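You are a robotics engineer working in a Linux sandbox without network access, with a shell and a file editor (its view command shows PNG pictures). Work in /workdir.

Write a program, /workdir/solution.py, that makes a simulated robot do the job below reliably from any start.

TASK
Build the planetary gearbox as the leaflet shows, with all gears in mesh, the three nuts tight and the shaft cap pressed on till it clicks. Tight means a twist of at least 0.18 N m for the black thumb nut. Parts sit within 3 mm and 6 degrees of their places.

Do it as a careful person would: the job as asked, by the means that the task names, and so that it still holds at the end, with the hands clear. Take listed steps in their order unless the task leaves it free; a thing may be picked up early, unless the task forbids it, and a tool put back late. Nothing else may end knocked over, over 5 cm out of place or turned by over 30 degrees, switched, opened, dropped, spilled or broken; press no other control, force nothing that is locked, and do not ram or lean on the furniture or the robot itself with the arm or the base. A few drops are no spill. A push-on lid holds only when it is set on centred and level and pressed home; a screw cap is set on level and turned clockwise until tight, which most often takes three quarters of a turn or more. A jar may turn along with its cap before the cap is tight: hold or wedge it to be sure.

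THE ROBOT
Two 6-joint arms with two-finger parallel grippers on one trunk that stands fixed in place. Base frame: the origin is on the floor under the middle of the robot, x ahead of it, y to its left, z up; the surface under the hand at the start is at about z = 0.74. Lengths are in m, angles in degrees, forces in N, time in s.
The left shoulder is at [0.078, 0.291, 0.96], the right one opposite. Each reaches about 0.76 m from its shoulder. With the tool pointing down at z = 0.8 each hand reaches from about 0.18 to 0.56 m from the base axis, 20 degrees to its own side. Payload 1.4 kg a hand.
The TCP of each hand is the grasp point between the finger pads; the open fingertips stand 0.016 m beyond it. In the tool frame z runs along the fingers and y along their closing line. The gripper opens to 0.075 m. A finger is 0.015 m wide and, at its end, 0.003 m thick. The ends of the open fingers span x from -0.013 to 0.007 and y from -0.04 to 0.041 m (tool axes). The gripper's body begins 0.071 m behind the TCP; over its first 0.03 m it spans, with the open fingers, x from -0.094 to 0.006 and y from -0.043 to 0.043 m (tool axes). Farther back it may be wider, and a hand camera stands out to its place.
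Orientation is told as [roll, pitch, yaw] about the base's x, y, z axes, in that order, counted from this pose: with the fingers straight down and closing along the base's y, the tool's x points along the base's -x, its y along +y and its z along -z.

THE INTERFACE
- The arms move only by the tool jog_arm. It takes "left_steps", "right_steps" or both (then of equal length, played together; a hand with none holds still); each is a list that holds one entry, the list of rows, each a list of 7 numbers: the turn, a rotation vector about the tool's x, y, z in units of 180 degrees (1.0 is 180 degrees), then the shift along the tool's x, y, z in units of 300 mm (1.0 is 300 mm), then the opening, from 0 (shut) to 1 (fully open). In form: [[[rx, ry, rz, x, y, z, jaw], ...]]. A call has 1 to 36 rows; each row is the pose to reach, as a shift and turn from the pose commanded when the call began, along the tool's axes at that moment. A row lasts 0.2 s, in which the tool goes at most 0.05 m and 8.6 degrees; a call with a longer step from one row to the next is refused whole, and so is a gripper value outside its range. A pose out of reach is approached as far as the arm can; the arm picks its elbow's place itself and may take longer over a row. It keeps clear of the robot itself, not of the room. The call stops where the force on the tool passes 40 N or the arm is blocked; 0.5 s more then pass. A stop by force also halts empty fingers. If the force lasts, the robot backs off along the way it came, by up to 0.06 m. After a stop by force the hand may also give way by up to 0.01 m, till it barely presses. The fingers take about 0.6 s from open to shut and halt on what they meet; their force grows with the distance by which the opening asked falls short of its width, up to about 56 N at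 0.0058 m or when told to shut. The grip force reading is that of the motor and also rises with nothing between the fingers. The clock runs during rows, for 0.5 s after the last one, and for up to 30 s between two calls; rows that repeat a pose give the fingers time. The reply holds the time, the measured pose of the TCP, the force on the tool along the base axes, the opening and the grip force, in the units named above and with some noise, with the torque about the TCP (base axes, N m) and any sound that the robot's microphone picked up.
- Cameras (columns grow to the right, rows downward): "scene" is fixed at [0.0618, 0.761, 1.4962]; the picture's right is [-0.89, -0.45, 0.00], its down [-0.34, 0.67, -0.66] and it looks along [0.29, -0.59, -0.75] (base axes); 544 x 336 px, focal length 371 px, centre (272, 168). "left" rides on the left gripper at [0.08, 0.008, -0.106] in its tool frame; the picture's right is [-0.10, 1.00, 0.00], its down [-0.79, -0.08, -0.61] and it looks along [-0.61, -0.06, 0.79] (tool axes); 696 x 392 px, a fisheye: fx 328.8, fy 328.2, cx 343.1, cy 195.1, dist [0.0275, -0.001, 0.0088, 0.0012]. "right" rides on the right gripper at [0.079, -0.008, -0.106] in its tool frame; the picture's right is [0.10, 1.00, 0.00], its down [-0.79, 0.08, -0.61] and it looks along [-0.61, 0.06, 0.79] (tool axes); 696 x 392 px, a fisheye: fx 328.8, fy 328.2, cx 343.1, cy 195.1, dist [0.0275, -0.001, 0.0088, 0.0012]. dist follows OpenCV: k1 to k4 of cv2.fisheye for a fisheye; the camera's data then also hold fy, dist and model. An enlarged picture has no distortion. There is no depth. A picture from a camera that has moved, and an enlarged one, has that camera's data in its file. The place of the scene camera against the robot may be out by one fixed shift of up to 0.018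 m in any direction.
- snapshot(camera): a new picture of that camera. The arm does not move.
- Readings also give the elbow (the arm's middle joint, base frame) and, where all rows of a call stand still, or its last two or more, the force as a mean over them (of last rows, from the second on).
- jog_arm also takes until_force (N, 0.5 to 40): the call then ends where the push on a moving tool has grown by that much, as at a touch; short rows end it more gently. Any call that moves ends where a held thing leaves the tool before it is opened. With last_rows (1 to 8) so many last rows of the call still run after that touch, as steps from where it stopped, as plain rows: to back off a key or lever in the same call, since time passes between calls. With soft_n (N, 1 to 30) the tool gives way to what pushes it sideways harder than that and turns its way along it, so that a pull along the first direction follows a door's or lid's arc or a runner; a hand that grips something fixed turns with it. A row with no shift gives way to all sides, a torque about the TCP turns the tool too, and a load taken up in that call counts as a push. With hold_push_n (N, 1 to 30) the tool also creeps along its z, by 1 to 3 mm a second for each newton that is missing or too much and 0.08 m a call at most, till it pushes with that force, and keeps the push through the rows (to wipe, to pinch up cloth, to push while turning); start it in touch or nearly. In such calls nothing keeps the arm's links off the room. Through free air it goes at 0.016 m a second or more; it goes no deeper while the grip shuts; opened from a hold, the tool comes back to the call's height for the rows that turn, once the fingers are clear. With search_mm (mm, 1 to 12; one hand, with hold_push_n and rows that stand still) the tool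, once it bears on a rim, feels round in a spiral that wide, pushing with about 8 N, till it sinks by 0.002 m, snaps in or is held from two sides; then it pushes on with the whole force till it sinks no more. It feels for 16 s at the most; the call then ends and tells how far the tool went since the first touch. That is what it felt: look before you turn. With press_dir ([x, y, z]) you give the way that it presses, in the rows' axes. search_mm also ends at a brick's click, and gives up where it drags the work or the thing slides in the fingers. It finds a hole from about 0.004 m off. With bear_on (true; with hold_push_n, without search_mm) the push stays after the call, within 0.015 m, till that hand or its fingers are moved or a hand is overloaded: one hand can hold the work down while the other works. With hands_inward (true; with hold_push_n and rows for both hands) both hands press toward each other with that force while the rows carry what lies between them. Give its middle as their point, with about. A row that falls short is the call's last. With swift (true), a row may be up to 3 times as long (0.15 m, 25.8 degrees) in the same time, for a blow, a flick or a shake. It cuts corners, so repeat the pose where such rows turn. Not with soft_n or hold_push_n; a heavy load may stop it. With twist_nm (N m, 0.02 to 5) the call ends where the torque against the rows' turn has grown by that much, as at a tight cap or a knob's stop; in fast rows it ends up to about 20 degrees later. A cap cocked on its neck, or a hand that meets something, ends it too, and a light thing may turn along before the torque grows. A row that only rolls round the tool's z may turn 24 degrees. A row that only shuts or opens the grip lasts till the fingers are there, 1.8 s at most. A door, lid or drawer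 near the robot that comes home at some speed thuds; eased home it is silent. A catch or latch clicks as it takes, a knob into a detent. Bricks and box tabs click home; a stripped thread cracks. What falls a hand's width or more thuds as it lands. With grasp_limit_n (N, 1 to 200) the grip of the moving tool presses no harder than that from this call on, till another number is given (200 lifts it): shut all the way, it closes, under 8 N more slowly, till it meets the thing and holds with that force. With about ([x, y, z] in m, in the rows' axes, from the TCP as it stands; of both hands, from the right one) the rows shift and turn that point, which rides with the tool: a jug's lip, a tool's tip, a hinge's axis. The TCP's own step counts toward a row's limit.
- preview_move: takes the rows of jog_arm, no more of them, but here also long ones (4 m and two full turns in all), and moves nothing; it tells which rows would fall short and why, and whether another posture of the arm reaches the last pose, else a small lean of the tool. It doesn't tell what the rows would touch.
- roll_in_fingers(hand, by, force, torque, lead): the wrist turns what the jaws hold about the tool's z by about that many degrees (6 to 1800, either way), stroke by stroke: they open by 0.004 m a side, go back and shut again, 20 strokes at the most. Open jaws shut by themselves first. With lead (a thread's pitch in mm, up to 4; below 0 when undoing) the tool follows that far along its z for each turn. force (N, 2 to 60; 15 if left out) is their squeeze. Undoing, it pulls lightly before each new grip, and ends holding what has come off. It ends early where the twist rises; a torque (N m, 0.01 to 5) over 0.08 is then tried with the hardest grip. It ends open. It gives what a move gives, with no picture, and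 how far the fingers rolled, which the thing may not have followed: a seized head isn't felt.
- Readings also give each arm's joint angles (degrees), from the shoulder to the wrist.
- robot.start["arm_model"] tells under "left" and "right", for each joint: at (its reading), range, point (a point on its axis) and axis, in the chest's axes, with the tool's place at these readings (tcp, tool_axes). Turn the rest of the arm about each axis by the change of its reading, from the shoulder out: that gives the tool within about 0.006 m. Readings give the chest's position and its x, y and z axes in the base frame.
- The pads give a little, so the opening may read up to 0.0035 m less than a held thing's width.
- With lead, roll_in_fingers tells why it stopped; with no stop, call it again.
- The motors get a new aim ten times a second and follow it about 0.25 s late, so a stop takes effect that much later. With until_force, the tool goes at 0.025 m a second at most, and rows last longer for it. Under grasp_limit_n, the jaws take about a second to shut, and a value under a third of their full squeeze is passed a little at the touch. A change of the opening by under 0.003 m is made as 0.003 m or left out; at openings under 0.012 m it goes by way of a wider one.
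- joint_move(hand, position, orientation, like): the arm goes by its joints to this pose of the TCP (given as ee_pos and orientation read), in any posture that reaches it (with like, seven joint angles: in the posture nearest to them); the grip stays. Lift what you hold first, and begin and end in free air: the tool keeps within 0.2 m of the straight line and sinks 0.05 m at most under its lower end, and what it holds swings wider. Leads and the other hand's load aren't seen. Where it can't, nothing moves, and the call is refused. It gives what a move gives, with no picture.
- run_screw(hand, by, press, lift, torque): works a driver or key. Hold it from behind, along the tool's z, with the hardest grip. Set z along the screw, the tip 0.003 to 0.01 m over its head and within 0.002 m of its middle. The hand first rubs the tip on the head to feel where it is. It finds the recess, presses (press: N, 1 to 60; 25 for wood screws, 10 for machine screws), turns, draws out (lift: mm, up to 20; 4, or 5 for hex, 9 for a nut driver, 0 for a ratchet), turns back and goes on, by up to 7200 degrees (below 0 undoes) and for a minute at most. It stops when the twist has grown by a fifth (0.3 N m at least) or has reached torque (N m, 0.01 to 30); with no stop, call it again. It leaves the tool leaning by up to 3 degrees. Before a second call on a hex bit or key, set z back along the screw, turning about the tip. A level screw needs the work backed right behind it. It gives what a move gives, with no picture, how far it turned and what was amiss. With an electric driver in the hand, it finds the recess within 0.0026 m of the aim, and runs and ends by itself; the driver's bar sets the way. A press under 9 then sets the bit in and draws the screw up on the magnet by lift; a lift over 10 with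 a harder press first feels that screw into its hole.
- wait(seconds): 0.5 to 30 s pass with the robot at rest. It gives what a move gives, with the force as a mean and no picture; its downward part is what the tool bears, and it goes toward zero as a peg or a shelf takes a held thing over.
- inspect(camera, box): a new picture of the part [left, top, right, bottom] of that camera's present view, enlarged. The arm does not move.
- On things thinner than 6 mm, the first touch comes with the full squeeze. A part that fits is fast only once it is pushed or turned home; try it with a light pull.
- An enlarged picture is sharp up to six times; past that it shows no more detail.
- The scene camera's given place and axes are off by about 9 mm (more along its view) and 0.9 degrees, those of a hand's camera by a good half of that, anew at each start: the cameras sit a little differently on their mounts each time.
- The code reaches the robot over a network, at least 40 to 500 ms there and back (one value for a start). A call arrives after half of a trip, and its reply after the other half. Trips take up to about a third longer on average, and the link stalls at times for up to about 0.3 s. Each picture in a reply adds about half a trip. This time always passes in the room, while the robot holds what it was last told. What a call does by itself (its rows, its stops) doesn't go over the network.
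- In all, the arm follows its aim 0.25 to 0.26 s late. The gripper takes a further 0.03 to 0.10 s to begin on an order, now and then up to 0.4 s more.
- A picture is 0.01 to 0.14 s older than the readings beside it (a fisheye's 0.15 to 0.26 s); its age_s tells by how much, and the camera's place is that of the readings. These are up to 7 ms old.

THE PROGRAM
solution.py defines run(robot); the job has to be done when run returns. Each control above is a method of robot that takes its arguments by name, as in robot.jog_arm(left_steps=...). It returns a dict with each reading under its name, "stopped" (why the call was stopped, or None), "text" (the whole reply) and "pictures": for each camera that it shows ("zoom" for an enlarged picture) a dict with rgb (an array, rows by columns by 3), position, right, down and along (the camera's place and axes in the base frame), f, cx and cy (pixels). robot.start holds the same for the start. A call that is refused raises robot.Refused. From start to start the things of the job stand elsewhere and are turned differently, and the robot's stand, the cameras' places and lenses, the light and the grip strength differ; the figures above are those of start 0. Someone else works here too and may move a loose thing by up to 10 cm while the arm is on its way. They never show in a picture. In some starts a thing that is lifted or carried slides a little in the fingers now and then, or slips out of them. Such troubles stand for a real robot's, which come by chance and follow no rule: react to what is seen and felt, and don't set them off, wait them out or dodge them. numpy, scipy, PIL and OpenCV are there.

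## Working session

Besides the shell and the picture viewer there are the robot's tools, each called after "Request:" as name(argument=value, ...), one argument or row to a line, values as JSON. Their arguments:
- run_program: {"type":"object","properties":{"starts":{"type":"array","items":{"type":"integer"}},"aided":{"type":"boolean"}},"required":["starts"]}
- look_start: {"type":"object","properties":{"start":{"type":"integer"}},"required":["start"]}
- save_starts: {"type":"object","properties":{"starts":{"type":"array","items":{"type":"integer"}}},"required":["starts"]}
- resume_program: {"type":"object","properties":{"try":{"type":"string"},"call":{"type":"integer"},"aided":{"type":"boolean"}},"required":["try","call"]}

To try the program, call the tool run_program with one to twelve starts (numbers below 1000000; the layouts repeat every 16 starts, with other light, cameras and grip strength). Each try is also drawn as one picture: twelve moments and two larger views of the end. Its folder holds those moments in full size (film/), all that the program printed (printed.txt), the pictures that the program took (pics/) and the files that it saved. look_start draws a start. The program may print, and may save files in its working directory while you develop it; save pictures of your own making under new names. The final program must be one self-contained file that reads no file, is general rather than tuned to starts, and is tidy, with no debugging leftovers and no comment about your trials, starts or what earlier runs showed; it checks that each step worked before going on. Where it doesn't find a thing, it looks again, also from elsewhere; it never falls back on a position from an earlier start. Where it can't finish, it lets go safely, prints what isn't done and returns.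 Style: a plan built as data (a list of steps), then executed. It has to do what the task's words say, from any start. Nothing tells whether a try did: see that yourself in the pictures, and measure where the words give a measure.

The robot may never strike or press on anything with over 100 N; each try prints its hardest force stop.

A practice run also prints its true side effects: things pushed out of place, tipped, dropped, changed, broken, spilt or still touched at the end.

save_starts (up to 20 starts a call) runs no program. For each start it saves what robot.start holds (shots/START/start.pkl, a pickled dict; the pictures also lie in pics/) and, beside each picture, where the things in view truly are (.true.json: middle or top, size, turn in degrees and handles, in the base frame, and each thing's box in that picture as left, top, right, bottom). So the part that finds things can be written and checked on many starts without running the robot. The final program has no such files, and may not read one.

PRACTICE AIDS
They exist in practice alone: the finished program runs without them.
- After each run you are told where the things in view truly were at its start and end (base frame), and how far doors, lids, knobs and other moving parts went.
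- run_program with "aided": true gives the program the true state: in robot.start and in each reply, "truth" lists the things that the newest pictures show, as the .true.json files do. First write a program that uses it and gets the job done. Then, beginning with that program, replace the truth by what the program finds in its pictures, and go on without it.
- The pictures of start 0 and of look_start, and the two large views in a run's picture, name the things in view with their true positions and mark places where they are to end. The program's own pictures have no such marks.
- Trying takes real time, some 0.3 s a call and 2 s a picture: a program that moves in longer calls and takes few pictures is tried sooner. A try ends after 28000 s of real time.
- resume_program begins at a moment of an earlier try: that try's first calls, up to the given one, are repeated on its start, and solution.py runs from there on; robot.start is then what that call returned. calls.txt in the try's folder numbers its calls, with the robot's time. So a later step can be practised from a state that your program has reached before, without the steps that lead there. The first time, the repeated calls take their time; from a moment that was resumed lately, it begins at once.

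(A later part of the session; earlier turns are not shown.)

```bash
cd /workdir && cat src/a_geom.py src/b_shape.py src/c_parts.py
```

```text
import itertools
import time
from collections import namedtuple

import cv2
import numpy as np
from scipy.linalg import block_diag
from scipy.spatial import ConvexHull
from scipy.spatial.transform import Rotation

# ------------------------------------------------------------------ poses (4 x 4, mm, degrees)

UP = np.array([0.0, 0.0, 1.0])


def pose(xyz=(0, 0, 0), turn=None):
    m = np.eye(4)
    m[:3, 3] = xyz
    if turn is not None:
        m[:3, :3] = turn
    return m


def spin(degrees):
    """Rotation matrix of a rotation vector given in degrees."""
    return Rotation.from_rotvec(np.asarray(degrees, float), degrees=True).as_matrix()


def rotvec(turn):
    return Rotation.from_matrix(turn[:3, :3]).as_rotvec(degrees=True)


def upright(xyz, yaw=0.0):
    return pose(xyz, spin(UP * yaw))


def inverse(m):
    return pose(-m[:3, :3].T @ m[:3, 3], m[:3, :3].T)


def apply(m, points):
    return np.asarray(points, float) @ m[:3, :3].T + m[:3, 3]


def shifted(m, xyz):
    return pose(m[:3, 3] + xyz, m[:3, :3])


def turned(m, degrees, about):
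    """The pose m turned by a rotation vector about a point."""
    r = spin(degrees)
    return pose(about + r @ (m[:3, 3] - about), r @ m[:3, :3])


def difference(m, reference):
    """Shift and turn that take the reference to m, along the reference's axes."""
    d = inverse(reference) @ m
    return np.r_[d[:3, 3], rotvec(d)]


def nudged(m, step):
    return m @ pose(step[:3], spin(step[3:]))


def yaw_of(m):
    return np.degrees(np.arctan2(m[1, 0] - m[0, 1], m[0, 0] + m[1, 1]))


def lean_of(m):
    return np.degrees(np.arccos(np.clip(m[2, 2], -1, 1)))


def wrap(angle, period=360.0):
    return (angle + period / 2) % period - period / 2


def polar(radius, degrees):
    a = np.radians(degrees)
    return np.stack([radius * np.cos(a), radius * np.sin(a)], -1)


def norm(v):
    return np.linalg.norm(v, axis=-1)
# ------------------------------------------------------------------ shapes made of upright slabs


def circle(radius, at=(0, 0)):
    return polar(radius, np.linspace(0, 360, int(24 + 2 * radius), endpoint=False)) + at


def hole(radius, at=(0, 0)):
    return circle(radius, at)[::-1]


def rotated(loop, degrees):
    return np.asarray(loop, float) @ spin(UP * degrees)[:2, :2].T


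class Slab:
    """Outlines (anticlockwise) and holes (clockwise) extruded from z0 to z1."""
    CELL = 0.25

    def __init__(self, loops, z0, z1, step=1.0, tone=0, seen=True):
        self.loops = [np.asarray(loop, float) for loop in loops]
        self.z0, self.z1, self.step, self.tone, self.seen = z0, z1, step, tone, seen
        corners = np.vstack(self.loops)
        self.low = corners.min(0) - 1
        self.size = np.ceil((corners.max(0) + 1 - self.low) / self.CELL).astype(int)
        self.mask = np.zeros(self.size[::-1], np.uint8)
        cv2.fillPoly(self.mask, [np.round((loop - self.low) / self.CELL * 16).astype(np.int32)
                                 for loop in self.loops], 1, shift=4)
        self.core = cv2.erode(self.mask, cv2.getStructuringElement(cv2.MORPH_ELLIPSE, (5, 5)))
        self.middle = (corners.min(0) + corners.max(0)) / 2
        self.radius = norm(corners - self.middle).max()

    def placed(self, at):
        """This slab at an upright pose."""
        loops = [rotated(loop, yaw_of(at)) + at[:2, 3] for loop in self.loops]
        return Slab(loops, self.z0 + at[2, 3], self.z1 + at[2, 3], self.step, self.tone, self.seen)

    def covers(self, xy, mask):
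        i = np.clip(((xy - self.low) / self.CELL + 0.5).astype(int), 0, self.size - 1)
        return mask[i[..., 1], i[..., 0]] > 0

    def holds(self, p):
        return (p[:, 2] > self.z0) & (p[:, 2] < self.z1) & self.covers(p[:, :2], self.mask)

    def hides(self, p, eye):
        """Which of the points p lie behind this slab as seen from the eye."""
        hidden = np.zeros(len(p), bool)
        margin = 0.3
        if self.z1 - self.z0 < 2 * margin:
            return hidden
        ray = eye - p
        rise = np.where(np.abs(ray[:, 2]) < 1e-6, 1e-6, ray[:, 2])
        ta, tb = (self.z0 + margin - p[:, 2]) / rise, (self.z1 - margin - p[:, 2]) / rise
        run = norm(ray[:, :2]) + 1e-6
        nearest = ((self.middle - p[:, :2]) * ray[:, :2]).sum(1) / run ** 2
        miss = norm(p[:, :2] + nearest[:, None] * ray[:, :2] - self.middle)
        half = np.sqrt(np.maximum(self.radius ** 2 - miss ** 2, 0)) / run
        t0 = np.maximum.reduce([np.minimum(ta, tb), nearest - half, np.zeros(len(p))])
        t1 = np.minimum.reduce([np.maximum(ta, tb), nearest + half, np.ones(len(p))])
        k = np.flatnonzero(t1 > t0)
        if len(k):
            count = int(np.clip(((t1 - t0) * run)[k].max() / 1.2, 4, 30))
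            t = t0[k, None] + (t1 - t0)[k, None] * np.linspace(0, 1, count)
            hidden[k] = self.covers(p[k, None, :2] + t[..., None] * ray[k, None, :2], self.core).any(1)
        return hidden

    def rims(self):
        """Rows of point, outward normal, and +1 on the top rim or -1 on the bottom rim."""
        rows = []
        for loop in self.loops:
            side = np.roll(loop, -1, 0) - loop
            ends = np.r_[0, np.cumsum(norm(side))]
            count = max(12, int(ends[-1] / self.step))
            s = (np.arange(count) + 0.5) * ends[-1] / count
            k = np.searchsorted(ends, s) - 1
            along = side[k] / norm(side[k])[:, None]
            xy = loop[k] + along * (s - ends[k])[:, None]
            for z, face in ((self.z1, 1), (self.z0, -1)):
                rows.append(np.c_[xy, np.full(count, z), along[:, 1], -along[:, 0], np.tile([0, face], (count, 1))])
        return np.vstack(rows)

    def skin(self):
        """Points all over the walls, some 2.5 mm apart."""
        xy = self.rims()
        xy = xy[xy[:, 6] > 0][::max(1, int(2.5 / self.step)), :2]
        return np.vstack([np.c_[xy, np.full(len(xy), z)] for z in np.arange(self.z1, self.z0, -5.0)])

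    def flanks(self, eye):
        """Rows as in rims, with 0 last, along the upright edges of the silhouette."""
        rows = [np.zeros((0, 7))]
        z = np.arange(self.z0 + 1, self.z1 - 0.5, self.step)
        for loop in self.loops:
            side = np.roll(loop, -1, 0) - loop
            out = np.c_[side[:, 1], -side[:, 0]] / norm(side)[:, None]
            facing = ((eye[:2] - loop) * out).sum(1) > 0
            before = np.roll(out, 1, 0)
            convex = before[:, 0] * out[:, 1] - before[:, 1] * out[:, 0] > 0
            for k in np.flatnonzero((facing != np.roll(facing, 1)) & convex):
                n = (out[k] + before[k]) / norm(out[k] + before[k])
                rows.append(np.c_[np.tile(loop[k], (len(z), 1)), z, np.tile([*n, 0, 0], (len(z), 1))])
        return np.vstack(rows)


class Shape:
    """A rigid part: its slabs, the turn after which it looks the same, and its colour."""

    def __init__(self, slabs, period=0, colour=None):
        self.slabs, self.period, self.colour = slabs, period, colour
        self.rims = [self.exposed(s, s.rims()) if s.seen else np.zeros((0, 7)) for s in slabs]
        self.radius = max(norm(np.vstack(s.loops)).max() for s in slabs)
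        self.height = max(s.z1 for s in slabs)
        self.skin = np.vstack([s.skin() for s in slabs if s.z1 - s.z0 > 1])

    def joined(self, other, at):
        """This shape with another one fixed to it."""
        return Shape([*self.slabs, *(slab.placed(at) for slab in other.slabs)], self.period, self.colour)

    def exposed(self, slab, rows):
        probe = rows[:, :3] + rows[:, 3:6] * 0.4 - np.outer(rows[:, 6], UP) * 0.3
        buried = np.zeros(len(rows), bool)
        for other in self.slabs:
            if other is not slab:
                buried |= other.holds(probe)
        return rows[~buried]

    def hides(self, p, eye):
        hidden = np.zeros(len(p), bool)
        for slab in self.slabs:
            k = np.flatnonzero(~hidden)
            hidden[k] = slab.hides(p[k], eye)
        return hidden

    def edges(self, eye):
        """The edges in sight of the eye. Rows of point, direction along, direction away, is-silhouette, tone."""
        found = []
        for slab, rims in zip(self.slabs, self.rims):
            if not slab.seen:
                continue
            rows = np.vstack([rims, self.exposed(slab, slab.flanks(eye))])
            point, out, face = rows[:, :3], rows[:, 3:6], rows[:, 6]
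            wall, level = ((eye - point) * out).sum(1) > 0, (eye[2] - point[:, 2]) * face > 0
            silhouette = (face == 0) | (wall != level)
            along = np.where(face[:, None] == 0, UP, out @ [[0, 1, 0], [-1, 0, 0], [0, 0, 0]])
            rows = np.c_[point, along, out + np.outer(face, UP), silhouette, slab.tone * silhouette]
            found.append(rows[wall | level | (face == 0)])
        rows = np.vstack(found)
        return rows[~self.hides(rows[:, :3] + 0.15 * rows[:, 6:9] * (1, 1, 0), eye)]
# ------------------------------------------------------------------ the kit (mm; z = 0 is a part's underside)

THIRDS = (0, 120, 240)
POST_CIRCLE, PIN_CIRCLE = 62.0, 30.0
PLATE_TOP, POST_TOP, SHAFT_TOP = 14.0, 100.0, 110.0


def spoke(start, end, half_width, degrees):
    tip = polar(half_width, np.linspace(-90, 90, 7)) + [end, 0]
    return rotated([(start, -half_width), *tip, (start, half_width)], degrees)


def wedge(r0, w0, r1, w1, degrees=0):
    return rotated([(r0, -w0), (r1, -w1), (r1, w1), (r0, w0)], degrees)


def pin(radius, at, z0, z1, step, bevel=1.0):
    return [Slab([circle(radius, at)], z0, z1 - bevel, step), Slab([circle(radius - bevel, at)], z1 - bevel - 0.5, z1, step)]


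def gear(phase):
    tooth = [(11.6, -1.88), (14.2, -2.08), (17.1, -0.77), (17.1, 0.77), (14.2, 2.08), (11.6, 1.88)]
    return [Slab([np.vstack([rotated(tooth, phase + a) for a in range(0, 360, 30)])], 1.3, 8.6),
            Slab([circle(11.9)], 0.4, 9.8)]


def carrier(z):
    slabs = [Slab([circle(13), hole(4.4)], z + 0.5, z + 7.8)]
    for a in THIRDS:
        slabs += [Slab([spoke(8, PIN_CIRCLE, 8.48, a)], z + 0.5, z + 7.8), *pin(4, polar(PIN_CIRCLE, a), z + 7.8, z + 26.1, 0.7)]
    return slabs


def hexagon(radius, phase):
    return polar(radius, np.arange(0, 360, 60) + phase)


def rounded(half_x, half_y, radius):
    return np.vstack([polar(radius, a + np.linspace(0, 90, 7)) + np.sign(polar(1, a + 45)) * (half_x - radius, half_y - radius)
                      for a in range(0, 360, 90)])


FLUTES = np.arange(0, 360, 5)
SHAPES = {
    "base": Shape([Slab([circle(74.9)], 2.9, 12.9, 2.0, tone=-1),
                   Slab([wedge(42, 0.35, 49, 0.35, a) for a in range(0, 360, 15)], PLATE_TOP, PLATE_TOP + 0.01, 1.5, tone=1),
                   *pin(4, (0, 0), PLATE_TOP, SHAFT_TOP, 2.0),
                   *(s for a in THIRDS for s in pin(2.75, polar(POST_CIRCLE, a), PLATE_TOP, POST_TOP, 2.0, 0.8))],
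                  120, "black"),
    "spacer": Shape([Slab([circle(8), hole(3.38)], 0.4, 9.55, 0.5)], 0, "white"),
    "red carrier": Shape(carrier(2), 120, "red"),
    "yellow carrier": Shape([*carrier(20), *gear(15), Slab([circle(8)], 9.8, 21)], 120, "yellow"),
    "ring": Shape([Slab([circle(53.95), hole(47.9)], 0.5, 27.45, 2.0),
                   *(Slab([spoke(52, POST_CIRCLE, 8, a), hole(3.3, polar(POST_CIRCLE, a))], 0.5, 27.45) for a in THIRDS),
                   Slab([wedge(43.2, 0.83, 48.1, 3.78, a) for a in range(5, 360, 10)], 1.4, 8.4, 1.5)], 120, "blue"),
    "planet": Shape([*gear(0), Slab([circle(8), hole(4.3)], 9.8, 18.7, 0.6)], 30, "orange"),
    "sun": Shape([*gear(15), Slab([circle(9)], 9.8, 34.7), Slab([hexagon(8.63, 0), hole(4.3)], 34.7, 46, 0.6)], 60, "white"),
    "bridge": Shape([Slab([circle(19.95), hole(9.55)], 0.5, 7.8),
                     *(Slab([spoke(14, POST_CIRCLE, 8.97, a), hole(3.36, polar(POST_CIRCLE, a))], 0.5, 7.8, 1.2)
                       for a in THIRDS)], 120, "blue"),
    "nut": Shape([Slab([polar(12.35 + 0.4 * np.cos(np.radians(12 * FLUTES)), FLUTES), hole(3.4)], 4.5, 13.9, 0.7, tone=-1),
                  Slab([circle(8)], 0, 4.5, seen=False)], 30, "black"),
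    "crank": Shape([Slab([circle(14), hexagon(8.94, 30)[::-1]], 0, 10.9), Slab([wedge(11, 6.9, 45, 6.9)], 0.2, 8.6),
                    Slab([circle(7, (38, 0))], 8.6, 30)], 360, "red"),
    "cap": Shape([Slab([circle(9)], 0.3, 13.5, 0.5)], 0, "white"),
    "tray": Shape([Slab([rounded(149, 159, 13), rounded(146, 156, 10)[::-1]], 1, 12.5, 2.0)], 180),
    "snag": Shape([Slab([circle(3)], 0, 10)]),  # something unseen that a finger has met
}
```

```bash
cd /workdir && cat src/d_fit.py src/e_hand.py
```

```text
# ------------------------------------------------------------------ fitting shapes to pictures


class View:
    """A picture without distortion, and the camera's pose when it was taken."""

    def __init__(self, rgb, f, cx, cy, camera):
        self.rgb = np.asarray(rgb, np.float32)
        self.f, self.centre, self.camera = f, np.array([cx, cy]), camera
        grey = self.rgb.mean(2, keepdims=True)
        scale = 1 / max(np.percentile(grey, 85), 40)
        self.signal = cv2.GaussianBlur(np.dstack([grey, self.rgb - grey]) * scale, (0, 0), 1.0)
        self.fields = {}

    def project(self, points):
        p = apply(inverse(self.camera), points)
        return self.f * p[..., :2] / np.maximum(p[..., 2:], 1) + self.centre

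    def ray(self, pixel):
        return self.camera[:3, :3] @ np.r_[(np.asarray(pixel) - self.centre) / self.f, 1]

    def on_level(self, pixel, z):
        ray, eye = self.ray(pixel), self.camera[:3, 3]
        return eye + ray * (z - eye[2]) / ray[2]

    def inside(self, pixels, margin=4):
        return ((pixels > margin) & (pixels < np.array(self.rgb.shape[1::-1]) - 1 - margin)).all(-1)

    def scale_at(self, point):
        """Pixels to the millimetre."""
        return self.f / apply(inverse(self.camera), point)[2]

    def directions(self, shrink):
        """Edge directions (as doubled angles) of the picture made smaller, fading with weak contrast."""
        if shrink not in self.fields:
            small = cv2.GaussianBlur(self.signal, (0, 0), 0.5 * shrink)[::shrink, ::shrink]
            gx, gy = (cv2.Sobel(small, cv2.CV_32F, *d, scale=1 / 8) for d in ((1, 0), (0, 1)))
            c, s = (gx * gx - gy * gy).sum(2), 2 * (gx * gy).sum(2)
            strength = np.hypot(c, s)
            fade = 1 / (np.sqrt(strength + 1e-9) * (np.sqrt(strength) + 0.03))
            self.fields[shrink] = [cv2.GaussianBlur(a * fade, (0, 0), 0.7) for a in (c, s)]
        return self.fields[shrink]


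class Outline:
    """The edges of a posed shape that a view should show, less those that other bodies hide."""

    def __init__(self, view, shape, at, others=()):
        eye = view.camera[:3, 3]
        rows = shape.edges(apply(inverse(at), eye))
        world = apply(at, rows[:, :3])
        keep = view.inside(view.project(world))
        for other, other_at in others:
            k = np.flatnonzero(keep)
            keep[k] = ~other.hides(apply(inverse(other_at), world[k]), apply(inverse(other_at), eye))
        self.view, rows = view, rows[keep]
        self.points, self.along, self.away, self.tone = rows[:, :3], rows[:, 3:6], rows[:, 6:9], rows[:, 10]
        self.weight = np.where(rows[:, 9] > 0, 1.0, 0.35)
        self.place(at)

    def place(self, at):
        self.pixels = self.view.project(apply(at, self.points))
        along, away = (self.view.project(apply(at, self.points + 0.05 * d)) - self.pixels for d in (self.along, self.away))
        self.normals = np.c_[along[:, 1], -along[:, 0]] / (norm(along)[:, None] + 1e-9)
        self.normals *= np.where((away * self.normals).sum(1) < 0, -1, 1)[:, None]

    def slopes(self, at):
        """How far each edge moves across itself, in pixels, for each unit of a nudge of the pose."""
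        columns = [self.view.project(apply(nudged(at, 0.01 * e), self.points)) - self.pixels for e in np.eye(6)]
        return np.stack([(c * self.normals).sum(1) for c in columns], 1) / 0.01

    def agreement(self, padded, shrink, span):
        """How well the edges' directions agree with the picture's for every shift of up to span cells."""
        cells = np.round(np.clip(self.pixels, 0, np.array(self.view.rgb.shape[1::-1]) - 1 - shrink) / shrink).astype(int)
        low, size = cells.min(0), np.ptp(cells, axis=0) + 1
        nx, ny = self.normals.T
        total = 0
        for field, value in zip(padded, (nx * nx - ny * ny, 2 * nx * ny)):
            stencil = np.zeros(size[::-1], np.float32)
            np.add.at(stencil, tuple((cells - low).T[::-1]), value * self.weight / self.weight.sum())
            window = field[low[1] + 1:low[1] + size[1] + 2 * span + 1, low[0] + 1:low[0] + size[0] + 2 * span + 1]
            total = total + cv2.matchTemplate(window, stencil, cv2.TM_CCORR)
        return total

    def peaks(self, reach):
        """Edges of the picture within reach across each edge of the shape: their offsets and strengths."""
        s = np.arange(-reach - 2, reach + 3, dtype=np.float32)
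        at = self.pixels[:, None] + s[None, :, None] * self.normals[:, None]
        side = self.normals[:, None, ::-1] * [1.5, -1.5]
        strip = sum(cv2.remap(self.view.signal, (at + k * side).astype(np.float32), None, cv2.INTER_LINEAR,
                              borderMode=cv2.BORDER_REPLICATE) for k in (-1, 0, 1)) / 3
        change = (strip[:, 2:] - strip[:, :-2]) / 2
        g = norm(change)
        a, b, c = g[:, :-2], g[:, 1:-1], g[:, 2:]
        offset = s[2:-2] + 0.5 * (a - c) / np.minimum(a - 2 * b + c, -1e-9)
        peak = (b >= a) & (b > c)
        strength = np.where(peak, b * b / (b * b + 0.015 ** 2) * (b / b.max(1, keepdims=True).clip(1e-6)) ** 0.5, 0)
        wrong_way = change[:, 1:-1, 0] * self.tone[:, None] > 0
        return np.where(peak, offset, 0), np.where(wrong_way, 0.15 * strength, strength)


class Fit:
    """A pose found in a view, its spread (covariance of a nudge), and the share of edges that agree."""

    def __init__(self, at, spread, score, count):
        self.at, self.spread, self.score, self.count = at, spread, score, count


def spread_of(shift, turn):
    return np.diag(np.r_[np.broadcast_to(shift, 3), np.broadcast_to(turn, 3)].astype(float) ** 2)


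def match(offsets, strengths, width):
    """For each edge the offset that it is drawn to, and how sure that is."""
    likely = strengths * np.exp(-0.5 * (offsets / width) ** 2)
    best = likely.argmax(1)[:, None]
    top = np.take_along_axis(likely, best, 1)[:, 0]
    return np.take_along_axis(offsets, best, 1)[:, 0], top * top / (likely.sum(1) + 0.1)


def refine(view, shape, at, prior, spread, others=(), reach=1.5):
    """Pulls a shape's edges onto the picture's from within reach (mm), weighed against a prior pose."""
    firm = np.linalg.inv(spread)
    scale = view.scale_at(at[:3, 3])
    for width in np.geomspace(max(reach * scale, 2.0), max(0.12 * scale, 0.9), 5):
        outline = Outline(view, shape, at, others)
        count = len(outline.points)
        if count < 20:
            return Fit(prior, spread, 0.0, count)
        for _ in range(3):
            offsets, strengths = outline.peaks(int(2.5 * width + 2))
            offset, sure = match(offsets, strengths, width)
            own_axes = np.kron(np.eye(2), at[:3, :3].T @ prior[:3, :3])
            slopes = outline.slopes(at) @ own_axes
            weight = sure * outline.weight / (0.1 * scale + 0.3) ** 2 * min(0.25, 60 / count)
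            information = slopes.T @ (slopes * weight[:, None]) + firm
            step = np.linalg.solve(information, slopes.T @ (weight * offset) - firm @ difference(at, prior))
            at = nudged(at, own_axes @ step)
            outline.place(at)
    near = (strengths * (np.abs(offsets) < max(1.5, 0.25 * scale))).max(1)
    return Fit(at, np.linalg.inv(information), (near * outline.weight).sum() / outline.weight.sum(), count)


def search(view, shape, at, reach, yaws=(0,), others=(), keep=3, depth=0.0):
    """The likeliest poses among shifts across (reach) and along (depth) the line of sight and turns about the axis."""
    scale = view.scale_at(at[:3, 3])
    shrink = max(1, int(round(scale * np.clip(shape.radius / 30, 0.45, 1.3))))
    span = int(np.ceil(reach * scale / shrink))
    padded = [np.pad(a, span + 1) for a in view.directions(shrink)]
    ray = at[:3, 3] - view.camera[:3, 3]
    step = 1.5 * shrink / scale / shape.radius
    count = int(depth / norm(ray) / step + 0.5)
    found = []
    for yaw in yaws:
        outline = Outline(view, shape, at @ upright((0, 0, 0), yaw), others)
        for farther in step * np.arange(-count, count + 1) if len(outline.points) >= 20 else ():
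            trial = shifted(at @ upright((0, 0, 0), yaw), farther * ray)
            outline.place(trial)
            total = outline.agreement(padded, shrink, span)
            tops = np.argwhere(total == cv2.dilate(total, np.ones((7, 7))))
            for y, x in sorted(tops, key=lambda t: -total[tuple(t)])[:keep]:
                across = np.array([x - span, y - span]) * shrink / scale
                found.append((total[y, x], yaw, across, shifted(trial, view.camera[:3, :2] @ across * (1 + farther))))
    chosen = []
    for _, yaw, across, trial in sorted(found, key=lambda f: -f[0]):
        if len(chosen) < keep and not any(norm(across - a) < 3 and abs(wrap(yaw - y, shape.period or 360)) < 9
                                          for y, a, _ in chosen):
            chosen.append((yaw, across, trial))
    return [trial for _, _, trial in chosen]


def best_fit(view, shape, expected, spread, others=(), most=30.0):
    """The best fit within the spread of an expected pose, searching where that is wide."""
    across, ray = expected[:3, :3].T @ view.camera[:3, :2], apply(inverse(expected), view.camera[:3, 3])
    depth = 2 * np.sqrt(ray @ spread[:3, :3] @ ray) / norm(ray)
    reach = min(3 * np.sqrt(np.linalg.eigvalsh(across.T @ spread[:3, :3] @ across).max()), most)
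    turn, step = min(3 * np.sqrt(spread[5, 5]), shape.period / 2), min(7.5, 150 / shape.radius)
    yaws = step * np.arange(-int(turn / step), int(turn / step) + 1)
    starts = [expected] if reach < 10 and turn < 20 else []
    if reach > 2.5 or len(yaws) > 1:
        starts += search(view, shape, expected, reach, yaws, others, 2, depth)
    firm = np.linalg.inv(spread)

    def merit(fit):
        step = difference(fit.at, expected)
        return fit.score - 0.006 * step @ firm @ step

    fits = [refine(view, shape, at, expected, spread, others, 1.2 + shape.radius * reach / 1200) for at in starts]
    return max(fits, key=merit, default=Fit(expected, spread, 0.0, 0))
# ------------------------------------------------------------------ the hand (tool frame, mm)

JAW = 75.0


class Block:
    """A convex solid."""

    def __init__(self, corners):
        self.corners = np.array(list(corners), float)
        self.planes = np.unique(ConvexHull(self.corners).equations.round(4), axis=0)

    def crossing(self, p, direction, margin):
        """The t at which the lines p + t * direction enter and leave this solid, grown by a margin."""
        rate = direction @ self.planes[:, :3].T
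        rate = np.where(np.abs(rate) < 1e-9, 1e-9, rate)
        t = (margin - self.planes[:, 3] - p @ self.planes[:, :3].T) / rate
        return np.where(rate < 0, t, -np.inf).max(1), np.where(rate > 0, t, np.inf).min(1)

    def hides(self, p, eye):
        enter, leave = self.crossing(p, eye - p, 0.8)
        return (leave > np.maximum(enter, 0)) & (enter < 1)


def box(xs, ys, zs):
    return Block(itertools.product(xs, ys, zs))


FINGER_LEVELS = [(16, 5, -5, 2.2), (0, 7, -21, 4.7), (-30, 8, -53, 15.5), (-47, 8, -90, 23), (-56, 8, -94, 27)]
FINGER = [Block((x, y, z) for z, front, back, thickness in pair for x in (front, back) for y in (0, thickness))
          for pair in zip(FINGER_LEVELS, FINGER_LEVELS[1:])]
PALM = box((-96, 8), (-64, 64), (-105, -55))
CAMERA_AND_WRIST = [box((66, 106), (-26, 26), (-140, -95)), box((-80, 66), (-34, 34), (-200, -105))]


def hand_blocks(tool, gap):
    """The blocks of the fingers and the palm, each with its pose."""
    sides = [tool @ pose((0, sign * gap / 2, 0), np.diag([1, sign, 1])) for sign in (1, -1)]
    return [(block, side) for side in sides for block in FINGER] + [(PALM, tool)]


def headroom(tool, gap, points, margin):
    """By how much the hand has to stay above a pose if it is to come straight down clear of the points."""
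    points = points[norm(points[:, :2] - tool[:2, 3]) < 190]
    need = 0.0
    for block, at in hand_blocks(tool, gap) + [(block, tool) for block in CAMERA_AND_WRIST]:
        corners = apply(at, block.corners)
        near = ((points > corners.min(0) - 2 * margin).all(1) & (points[:, :2] < corners.max(0)[:2] + 2 * margin).all(1))
        if near.any():
            enter, leave = block.crossing(apply(inverse(at), points[near]), -at[2, :3], margin)
            need = max(need, leave[leave > enter].max(initial=0))
    return need


def lowest_point(tool, gap):
    blocks = hand_blocks(tool, gap) + [(block, shifted(tool, -15 * UP)) for block in CAMERA_AND_WRIST]
    return min(apply(at, block.corners)[:, 2].min() for block, at in blocks)


class Fingertips:
    """The outline of the open fingers' ends as the hand's own camera sees it; it is fitted like a shape."""
    radius = 40.0
    LINES = [((7, 6.7, -10), (7, 4.5, 0), (0, 1, 0)), ((7, 4.5, 0), (7, 1.9, 13), (0, 1, 0)),  # from, to, direction away
             ((4.5, 2.0, 16), (4.5, 0, 15.7), (-1, 0, 1)), ((3.5, 0, 15.7), (-5, 0, 15.7), (0, -1, 0)),
             ((-5.5, 0, 15.4), (-19.5, 0, 0.5), (0, -1, 0))]

    def __init__(self, gap):
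        rows = []
        for sign, (a, b, away) in itertools.product((1, -1), np.array(self.LINES)):
            a, b, away = np.array([a + (0, gap / 2, 0), b + (0, gap / 2, 0), away]) * (1, sign, 1)
            rows += [[*(a + t * (b - a)), *((b - a) / norm(b - a)), *away, 1, -1] for t in np.linspace(0.1, 0.9, 16)]
        self.rows = np.array(rows)
        self.period = 360

    def edges(self, eye):
        return self.rows


def attitude(yaw, tilt, bank=0.0):
    """The tool's axes with the fingers down, turned by yaw, their tips swung ahead by tilt and aside by bank."""
    return Rotation.from_euler("xyz", [bank, -tilt, yaw], degrees=True).as_matrix() @ np.diag([-1.0, 1.0, -1.0])


def angles_of(tool):
    bank, pitch, yaw = Rotation.from_matrix(tool[:3, :3] @ np.diag([-1.0, 1.0, -1.0])).as_euler("xyz", degrees=True)
    return np.array([yaw, -pitch, bank])
```

```bash
cd /workdir && cat src/f_arm.py src/g_spots.py
```

```text
# ------------------------------------------------------------------ what is believed of the arms and the parts


class Trouble(Exception):
    """A step didn't go as meant."""


class Belief:
    """One Gaussian over all the small corrections: the arms' errors and the places of the parts."""

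    def __init__(self):
        self.mean, self.spread = np.zeros(0), np.zeros((0, 0))

    def add(self, sigmas):
        slot = np.arange(len(sigmas)) + len(self.mean)
        self.mean = np.r_[self.mean, np.zeros(len(sigmas))]
        self.spread = block_diag(self.spread, np.diag(np.square(sigmas)))
        return slot

    def renew(self, slot, sigmas, kept=0.0):
        """Forgets all but a share of what was known of some corrections."""
        self.mean[slot] *= kept
        self.spread[slot] *= kept
        self.spread[:, slot] *= kept
        self.loosen(slot, np.sqrt(1 - kept ** 2) * np.asarray(sigmas))

    def loosen(self, slot, sigmas):
        self.spread[slot, slot] += np.square(sigmas)

    def derive(self, slot, slopes, sigmas):
        """Makes some corrections stand for a linear function of all of them, and then some."""
        change = np.eye(len(self.mean))
        change[slot] = slopes
        self.mean[slot], self.spread = 0, change @ self.spread @ change.T
        self.loosen(slot, sigmas)

    def slopes(self, seen, slots):
        """How the pose that the function seen returns is nudged by each correction."""
        now, slopes = seen(), np.zeros((6, len(self.mean)))
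        for k in set(slots):
            self.mean[k] += 1e-3
            slopes[:, k] = difference(seen(), now) / 1e-3
            self.mean[k] -= 1e-3
        return slopes

    def absorb(self, slopes, before, step, after):
        """Takes in that a pose, expected with the spread before, lay a step away with the spread after."""
        gain = self.spread @ slopes.T @ np.linalg.inv(before)
        self.mean += gain @ step
        self.spread -= gain @ (before - after) @ gain.T
        self.spread = (self.spread + self.spread.T) / 2


class Body:
    """A part, at a pose that is told from what it rests on: the room, another part or a hand."""

    def __init__(self, belief, kind):
        self.belief, self.kind, self.shape = belief, kind, SHAPES[kind]
        self.slot = belief.add(np.zeros(6))
        self.parent, self.anchor = None, pose()
        self.met, self.seat, self.wound = False, None, 0.0  # whether it was ever seen, where it sits, degrees screwed on

    def attach(self, parent, at, sigmas):
        self.parent, self.anchor = parent, inverse(parent.at()) @ at if parent else at
        self.belief.renew(self.slot, sigmas)

    def gripped(self, arm, centre, sigmas):
        """Passes into a hand, whose fingers push a point of the part into the middle between them."""
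        slopes = self.belief.slopes(lambda: inverse(arm.at()) @ self.at(), [*arm.slots(), *self.slots()])
        held = inverse(arm.at()) @ self.at()
        closing = held[1, :3]
        slopes[:3] -= np.outer(closing, closing @ slopes[:3])
        self.parent, self.anchor = arm, shifted(held, (0, -apply(held, centre)[1], 0))
        self.belief.derive(self.slot, slopes, sigmas)

    def local(self):
        return nudged(self.anchor, self.belief.mean[self.slot])

    def at(self):
        return self.parent.at() @ self.local() if self.parent else self.local()

    def slots(self):
        return [*self.slot, *(self.parent.slots() if self.parent else ())]


# ------------------------------------------------------------------ the arms

UPPER_ARM, FOREARM, WRIST, ELBOW_OFFSET = 264.0, 252.3, 73.9, 13.75
TOOL_FROM_WRIST = np.array([44.0, 0.0, 166.4])
ARM_ERRORS = [8, 8, 5, 1, 1, 0.5, 0.3, 0.6, 0.6, 2.5, 1.5, 3, 1.5, 1.5]  # footing, joint zeros, sag of the wrist
MOUNT_ERRORS = [4.5, 4.5, 7, 0.5, 0.5, 0.5]
JOINT_PLAY = [0.08, 0.04, 0.05, 0.08, 0.08, 0.1]
ELBOW_STEP = 8.0  # degrees a row
PICTURE_AGE = 0.3  # s


def unit(degrees, a, b):
    return np.cos(np.radians(degrees)) * a + np.sin(np.radians(degrees)) * b


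def arccos(value):
    return np.degrees(np.arccos(np.clip(value, -1, 1)))


def arctan(y, x):
    return np.degrees(np.arctan2(y, x))


def camera_of(picture):
    axes = Rotation.from_matrix(np.c_[picture["right"], picture["down"], picture["along"]])
    return pose(1000 * np.asarray(picture["position"]), axes.as_matrix())


class Arm:
    """An arm that is told true poses; it commands the readings that its learnt errors call for."""

    def __init__(self, robot, side, belief):
        self.robot, self.side, self.belief = robot, side, belief
        self.sign = 1 if side == "left" else -1
        self.shoulder = 1000 * np.array(robot.start["chest position"]) + (60, 300 * self.sign, 0)
        self.errors, self.mount_error, self.play = (belief.add(s) for s in (ARM_ERRORS, MOUNT_ERRORS, JOINT_PLAY))
        self.heard = []
        self.read(robot.wait(seconds=0.5))
        self.lens = robot.snapshot(camera=side)["pictures"][side]
        self.mount = inverse(self.reading) @ camera_of(self.lens)
        self.command, self.opening = self.reading, JAW
        self.load, self.grip, self.adrift = None, None, False

    def read(self, reply):
        bank, pitch, yaw = reply[self.side + "_orientation"]
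        self.reading = pose(1000 * np.array(reply[self.side + "_ee_pos"]), attitude(yaw, -pitch, bank))
        self.gap = 1000 * reply[self.side + "_finger_gap"]
        self.force = np.array(reply[self.side + "_contact_force"])
        self.torque = np.array(reply[self.side + "_wrist_torque"])
        self.heard += [line for line in reply["text"].splitlines() if line.startswith("heard")]

    def posture(self, tool):
        """The bend of elbow and wrist and the roll for a reading of the tool, and each joint's point and axis."""
        x, _, z = tool[:3, :3].T
        wrist = apply(tool, -TOOL_FROM_WRIST)
        out = (wrist - self.shoulder) * (1, 1, 0)
        out /= norm(out)
        across = np.array([-out[1], out[0], 0])
        pitch = arctan(z @ out, z[2]) % 360
        shoulder, knuckle = self.shoulder + 20 * out, wrist - WRIST * unit(pitch, UP, out)
        span = knuckle - shoulder
        bend = arccos((span @ span - UPPER_ARM ** 2 - FOREARM ** 2) / (2 * UPPER_ARM * FOREARM))
        rise = arctan(span @ out, span[2]) - arccos((UPPER_ARM ** 2 + span @ span - FOREARM ** 2) / (2 * UPPER_ARM * norm(span)))
        swing = unit(pitch + 90, UP, out)
        roll = arctan(x @ np.cross(z, swing), x @ swing)
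        axes = [(self.shoulder, UP), (shoulder, across), (shoulder + UPPER_ARM * unit(rise, UP, out), across),
                (knuckle, across), (wrist, swing), (wrist, z)]
        return (bend, pitch - rise - bend - ELBOW_OFFSET, roll), axes

    def true(self, reading):
        """Where the tool really is at a reading."""
        errors = self.belief.mean[self.errors]
        _, axes = self.posture(reading)
        weight_at = apply(reading, (-44, 0, -96))
        sag = [errors[12 + k] * np.cross(weight_at - point, -0.009 * UP) @ axis for k, (point, axis) in enumerate(axes[3:5])]
        turns = errors[6:12] + self.belief.mean[self.play] + [0, 0, 0, *sag, 0]
        for (point, axis), turn in zip(axes[::-1], turns[::-1]):
            reading = turned(reading, axis * turn, point)
        return shifted(turned(reading, errors[3:6], self.shoulder), errors[:3])

    def reading_for(self, tool, rounds=3):
        reading = tool
        for _ in range(rounds):
            reading = reading @ inverse(self.true(reading)) @ tool
        return reading

    def ease(self, tool):
        """Degrees to spare before a joint's limit at a true pose; below zero it is out of reach."""
        reading = self.reading_for(tool, 1)
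        (bend, pitch, roll), _ = self.posture(reading)
        if reading[0, 3] < 170:
            return -90.0
        return min(bend - 14, 148 - bend, 86 - abs(pitch), 115 - abs(roll))

    def at(self):
        return self.true(self.reading)

    def slots(self):
        return [*self.errors, *self.play]

    def camera(self):
        return self.at() @ nudged(self.mount, self.belief.mean[self.mount_error])

    def bearing(self, point):
        return arctan(*(point - self.shoulder)[1::-1])

    def aim(self):
        """The true pose that was last asked for."""
        return self.true(self.command)

    def take_bearings(self, share=0.5):
        """In free air: makes up for a share of the arm's lag, or for all of it if a stop has left the command unknown."""
        lag = difference(self.reading, self.command)
        self.command, self.adrift = nudged(self.command, lag if self.adrift or norm(lag) > 14 else share * lag), False

    def holds(self, width):
        return width - 3.5 < self.gap < width + 1

    def follow(self, path, rest=1, **options):
        """Goes through true poses and openings of the fingers, one a row, and returns the last reply."""
        start, reading, aims = self.reading, self.command, []
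        for entry in [*path, *path[-1:] * rest]:
            if np.isscalar(entry):
                self.opening = float(np.clip(entry, 0, JAW))
            else:
                reading = self.reading_for(entry)
            aims.append((reading, self.opening))
        while aims:
            steps = [(difference(reading, self.command), opening) for reading, opening in aims[:36]]
            count = next((k for k, (step, _) in enumerate(steps) if norm(step[3:]) > 168), len(steps))
            rows = [[*step[3:] / 180, *step[:3] / 300, opening / JAW] for step, opening in steps[:count]]
            reply = self.robot.jog_arm(**{self.side + "_steps": [rows]}, **options)
            self.read(reply)
            self.command, aims = (self.reading, []) if reply["stopped"] else (aims[count - 1][0], aims[count:])
            self.adrift |= bool(reply["stopped"])
        self.belief.renew(self.play, JOINT_PLAY, 0.85 * np.exp(-norm(difference(self.reading, start)) / 100))
        if self.load and self.opening == 0 and self.gap < self.grip.width - 4:
            raise Trouble(f"the {self.load.kind} has slipped from the fingers")
        return reply

    def line(self, start, end, stride, swing):
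        """Poses from start to end, at most a stride (mm) and a swing (degrees) apart."""
        a, b = angles_of(start), angles_of(end)
        for angles, tool in ((a, start), (b, end)):
            angles[0] = self.bearing(tool[:3, 3]) + wrap(angles[0] - self.bearing(tool[:3, 3]))

        def between(share):
            return pose(start[:3, 3] + share * (end[:3, 3] - start[:3, 3]), attitude(*(a + share * (b - a))))

        shares = np.linspace(0, 1, 9)
        bends = np.diff([self.posture(between(share))[0][0] for share in shares])
        rows = np.maximum(max(norm(end[:3, 3] - start[:3, 3]) / stride, norm(b - a) / swing) / 8, np.abs(bends) / ELBOW_STEP)
        ends = np.linspace(0, rows.sum(), int(rows.sum()) + 2)[1:]
        return [between(share) for share in np.interp(ends, np.r_[0, rows.cumsum()], shares)]

    def move(self, *stations, stride=30.0, swing=7.0, dwell=1, **options):
        """Goes in straight lines through some poses, dwelling at each for some rows."""
        path, here = [], self.aim()
        for station in stations:
            if norm(difference(station, here)) > 0.5 or (station is stations[-1] and not path):
                path += [*path[-1:] * dwell, *self.line(here, station, stride, swing)]
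                here = station
        return self.follow(path, **options)

    def set_opening(self, opening):
        self.follow([opening], rest=0)

    def pixels(self, points):
        """Where points show in the fisheye's picture."""
        seen = apply(inverse(self.camera()), points)
        aside = norm(seen[..., :2]) + 1e-9
        angle = np.arctan2(aside, seen[..., 2])
        angle = angle * np.polyval([*self.lens["dist"][::-1], 1], angle ** 2)
        return (angle / aside)[..., None] * seen[..., :2] * (self.lens["f"], self.lens["fy"]) + (self.lens["cx"], self.lens["cy"])

    def picture(self, control, name, **options):
        """A picture that was exposed with the arm at rest."""
        for _ in range(3):
            time.sleep(PICTURE_AGE)
            picture = control(camera=self.side, **options)["pictures"][name]
            before, self.reading = self.reading, camera_of(picture) @ inverse(self.mount)
            dlog("     crept", difference(self.reading, before))
            if norm(difference(self.reading, before)) < 1.5:
                break
        return picture

    def overview(self):
        return self.picture(self.robot.snapshot, self.side)["rgb"]

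    def look(self, point, radius):
        """An enlarged picture of the ball round a point, or of the nearest that the camera sees."""
        size = np.array(self.lens["rgb"].shape[1::-1])
        half = np.clip(self.lens["f"] * np.arctan2(radius, norm(point - self.camera()[:3, 3])), 58, size[1] / 2)
        middle = np.clip(self.pixels(point), half, size - half)
        zoom = self.picture(self.robot.inspect, "zoom", box=[int(v) for v in (*(middle - half), *(middle + half))])
        return View(zoom["rgb"], zoom["f"], zoom["cx"], zoom["cy"], self.camera())
# ------------------------------------------------------------------ spotting things in wide pictures

TABLE = 740.0
HUES = {"red": (-25, 12), "orange": (9, 31), "yellow": (33, 66), "blue": (180, 225)}
CELL = 1.5
GROUND = np.stack(np.meshgrid(np.arange(170, 860, CELL), np.arange(-620, 760, CELL), [TABLE + 10], indexing="ij"), -1)[:, :, 0]


def disc(radius):
    return cv2.getStructuringElement(cv2.MORPH_ELLIPSE, (2 * int(radius) + 1,) * 2)


def outlines(mask):
    return cv2.findContours(mask, cv2.RETR_EXTERNAL, cv2.CHAIN_APPROX_SIMPLE)[0]


def colour_masks(rgb, scale, valid=Ellipsis):
    """Which pixels have each of the kit's colours; scale is in pixels to the millimetre."""
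    rgb = np.asarray(rgb, np.float32)
    hue, saturation, value = cv2.split(cv2.cvtColor(rgb, cv2.COLOR_RGB2HSV))
    palest = rgb.min(2)
    small = cv2.resize(palest, None, fx=0.25 / scale, fy=0.25 / scale, interpolation=cv2.INTER_AREA)
    backdrop = cv2.resize(cv2.medianBlur(small.astype(np.uint8), 15), palest.shape[::-1])
    level = np.percentile(value[valid], 80)
    masks = {name: (wrap(hue - (low + high) / 2) ** 2 < (high - low) ** 2 / 4) & (value > 0.25 * level)
             & (saturation > (0.45 if name == "blue" else 0.68)) for name, (low, high) in HUES.items()}
    masks["white"] = (palest > 1.2 * backdrop + 3) & (saturation < 0.42) & (value > 0.7 * level)
    masks["black"] = (value < 0.38 * level) & (saturation < 0.6)
    return masks


def has_its_colour(view, shape, at):
    """Whether a view shows the colour of a shape just inside its edges."""
    outline = Outline(view, shape, at)
    columns, rows = np.clip(view.project(apply(at, outline.points - outline.away)), 0, np.array(view.rgb.shape[1::-1]) - 1).astype(int).T
    hue, saturation, value = cv2.cvtColor(np.median(view.rgb[rows, columns], axis=0)[None, None], cv2.COLOR_RGB2HSV).ravel()
    value /= np.percentile(view.rgb.max(2), 80)
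    dlog("colour", shape.colour, "%.0f %.2f %.2f" % (hue, saturation, value))
    if shape.colour in HUES:
        low, high = HUES[shape.colour]
        return saturation > 0.35 and abs(wrap(hue - (low + high) / 2)) < (high - low) / 2 + 8
    return value < 0.6 if shape.colour == "black" else value > 0.6 and saturation < 0.47


class Overview:
    """A fisheye picture laid out on the table, as if seen from straight above."""

    def __init__(self, arm):
        wide = arm.overview()
        pixels = arm.pixels(GROUND).astype(np.float32)
        self.camera = arm.camera()
        self.rgb = cv2.remap(wide, pixels, None, cv2.INTER_LINEAR, borderMode=cv2.BORDER_REPLICATE)
        coarse, eye = GROUND[::4, ::4], self.camera[:3, 3]
        hidden = np.any([block.hides(apply(inverse(at), coarse.reshape(-1, 3)), apply(inverse(at), eye))
                         for block, at in hand_blocks(arm.at(), arm.gap)], 0).reshape(coarse.shape[:2])
        hidden = cv2.resize(cv2.dilate(hidden.astype(np.uint8), disc(2)), GROUND.shape[1::-1]) > 0
        self.valid = (~hidden & (norm(GROUND - eye) < 620) & (pixels > 2).all(2) & (pixels < np.array(wide.shape[1::-1]) - 3).all(2)
                      & (norm(pixels - (arm.lens["cx"], arm.lens["cy"])) < 0.5 * wide.shape[1]))

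    def plan(self):
        """The same as a view from very far above."""
        height, (row, column) = 1e4, np.array(GROUND.shape[:2]) // 2
        return View(self.rgb, height / CELL, column, row, pose(GROUND[row, column] + height * UP, [[0, 1, 0], [1, 0, 0], [0, 0, -1]]))

    def spots(self):
        """Patches in the kit's colours on plain ground: colour, width (mm) and place in the camera's frame."""
        masks = colour_masks(self.rgb, 1 / CELL, self.valid)
        coloured = cv2.dilate(np.any(list(masks.values()), 0).astype(np.uint8), disc(1)) > 0
        found = []
        for colour, mask in masks.items():
            mask = cv2.morphologyEx((mask & self.valid).astype(np.uint8), cv2.MORPH_CLOSE, disc(4 if colour == "black" else 2))
            cv2.drawContours(mask, outlines(mask), -1, 1, cv2.FILLED)
            for outline in outlines(cv2.morphologyEx(mask, cv2.MORPH_OPEN, disc(5 if colour == "black" else 1))):
                (column, row), radius = cv2.minEnclosingCircle(outline)
                fill = cv2.contourArea(cv2.convexHull(outline)) / (np.pi * radius ** 2)
                if not 9 < 2 * radius * CELL < 220 or fill < (0.3 if colour in HUES or radius * CELL > 18 else 0.45):
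                    continue
                rim = np.clip(polar(radius + 4, np.arange(0, 360, 6)) + (row, column), 0, np.array(mask.shape) - 1)
                rim = tuple(rim.astype(int).T)
                if self.valid[rim].mean() > 0.5 and (radius * CELL > 55 or coloured[rim][self.valid[rim]].mean() < 0.3):
                    found.append((colour, 2 * radius * CELL, apply(inverse(self.camera), GROUND[int(row), int(column)])))
        return found
```

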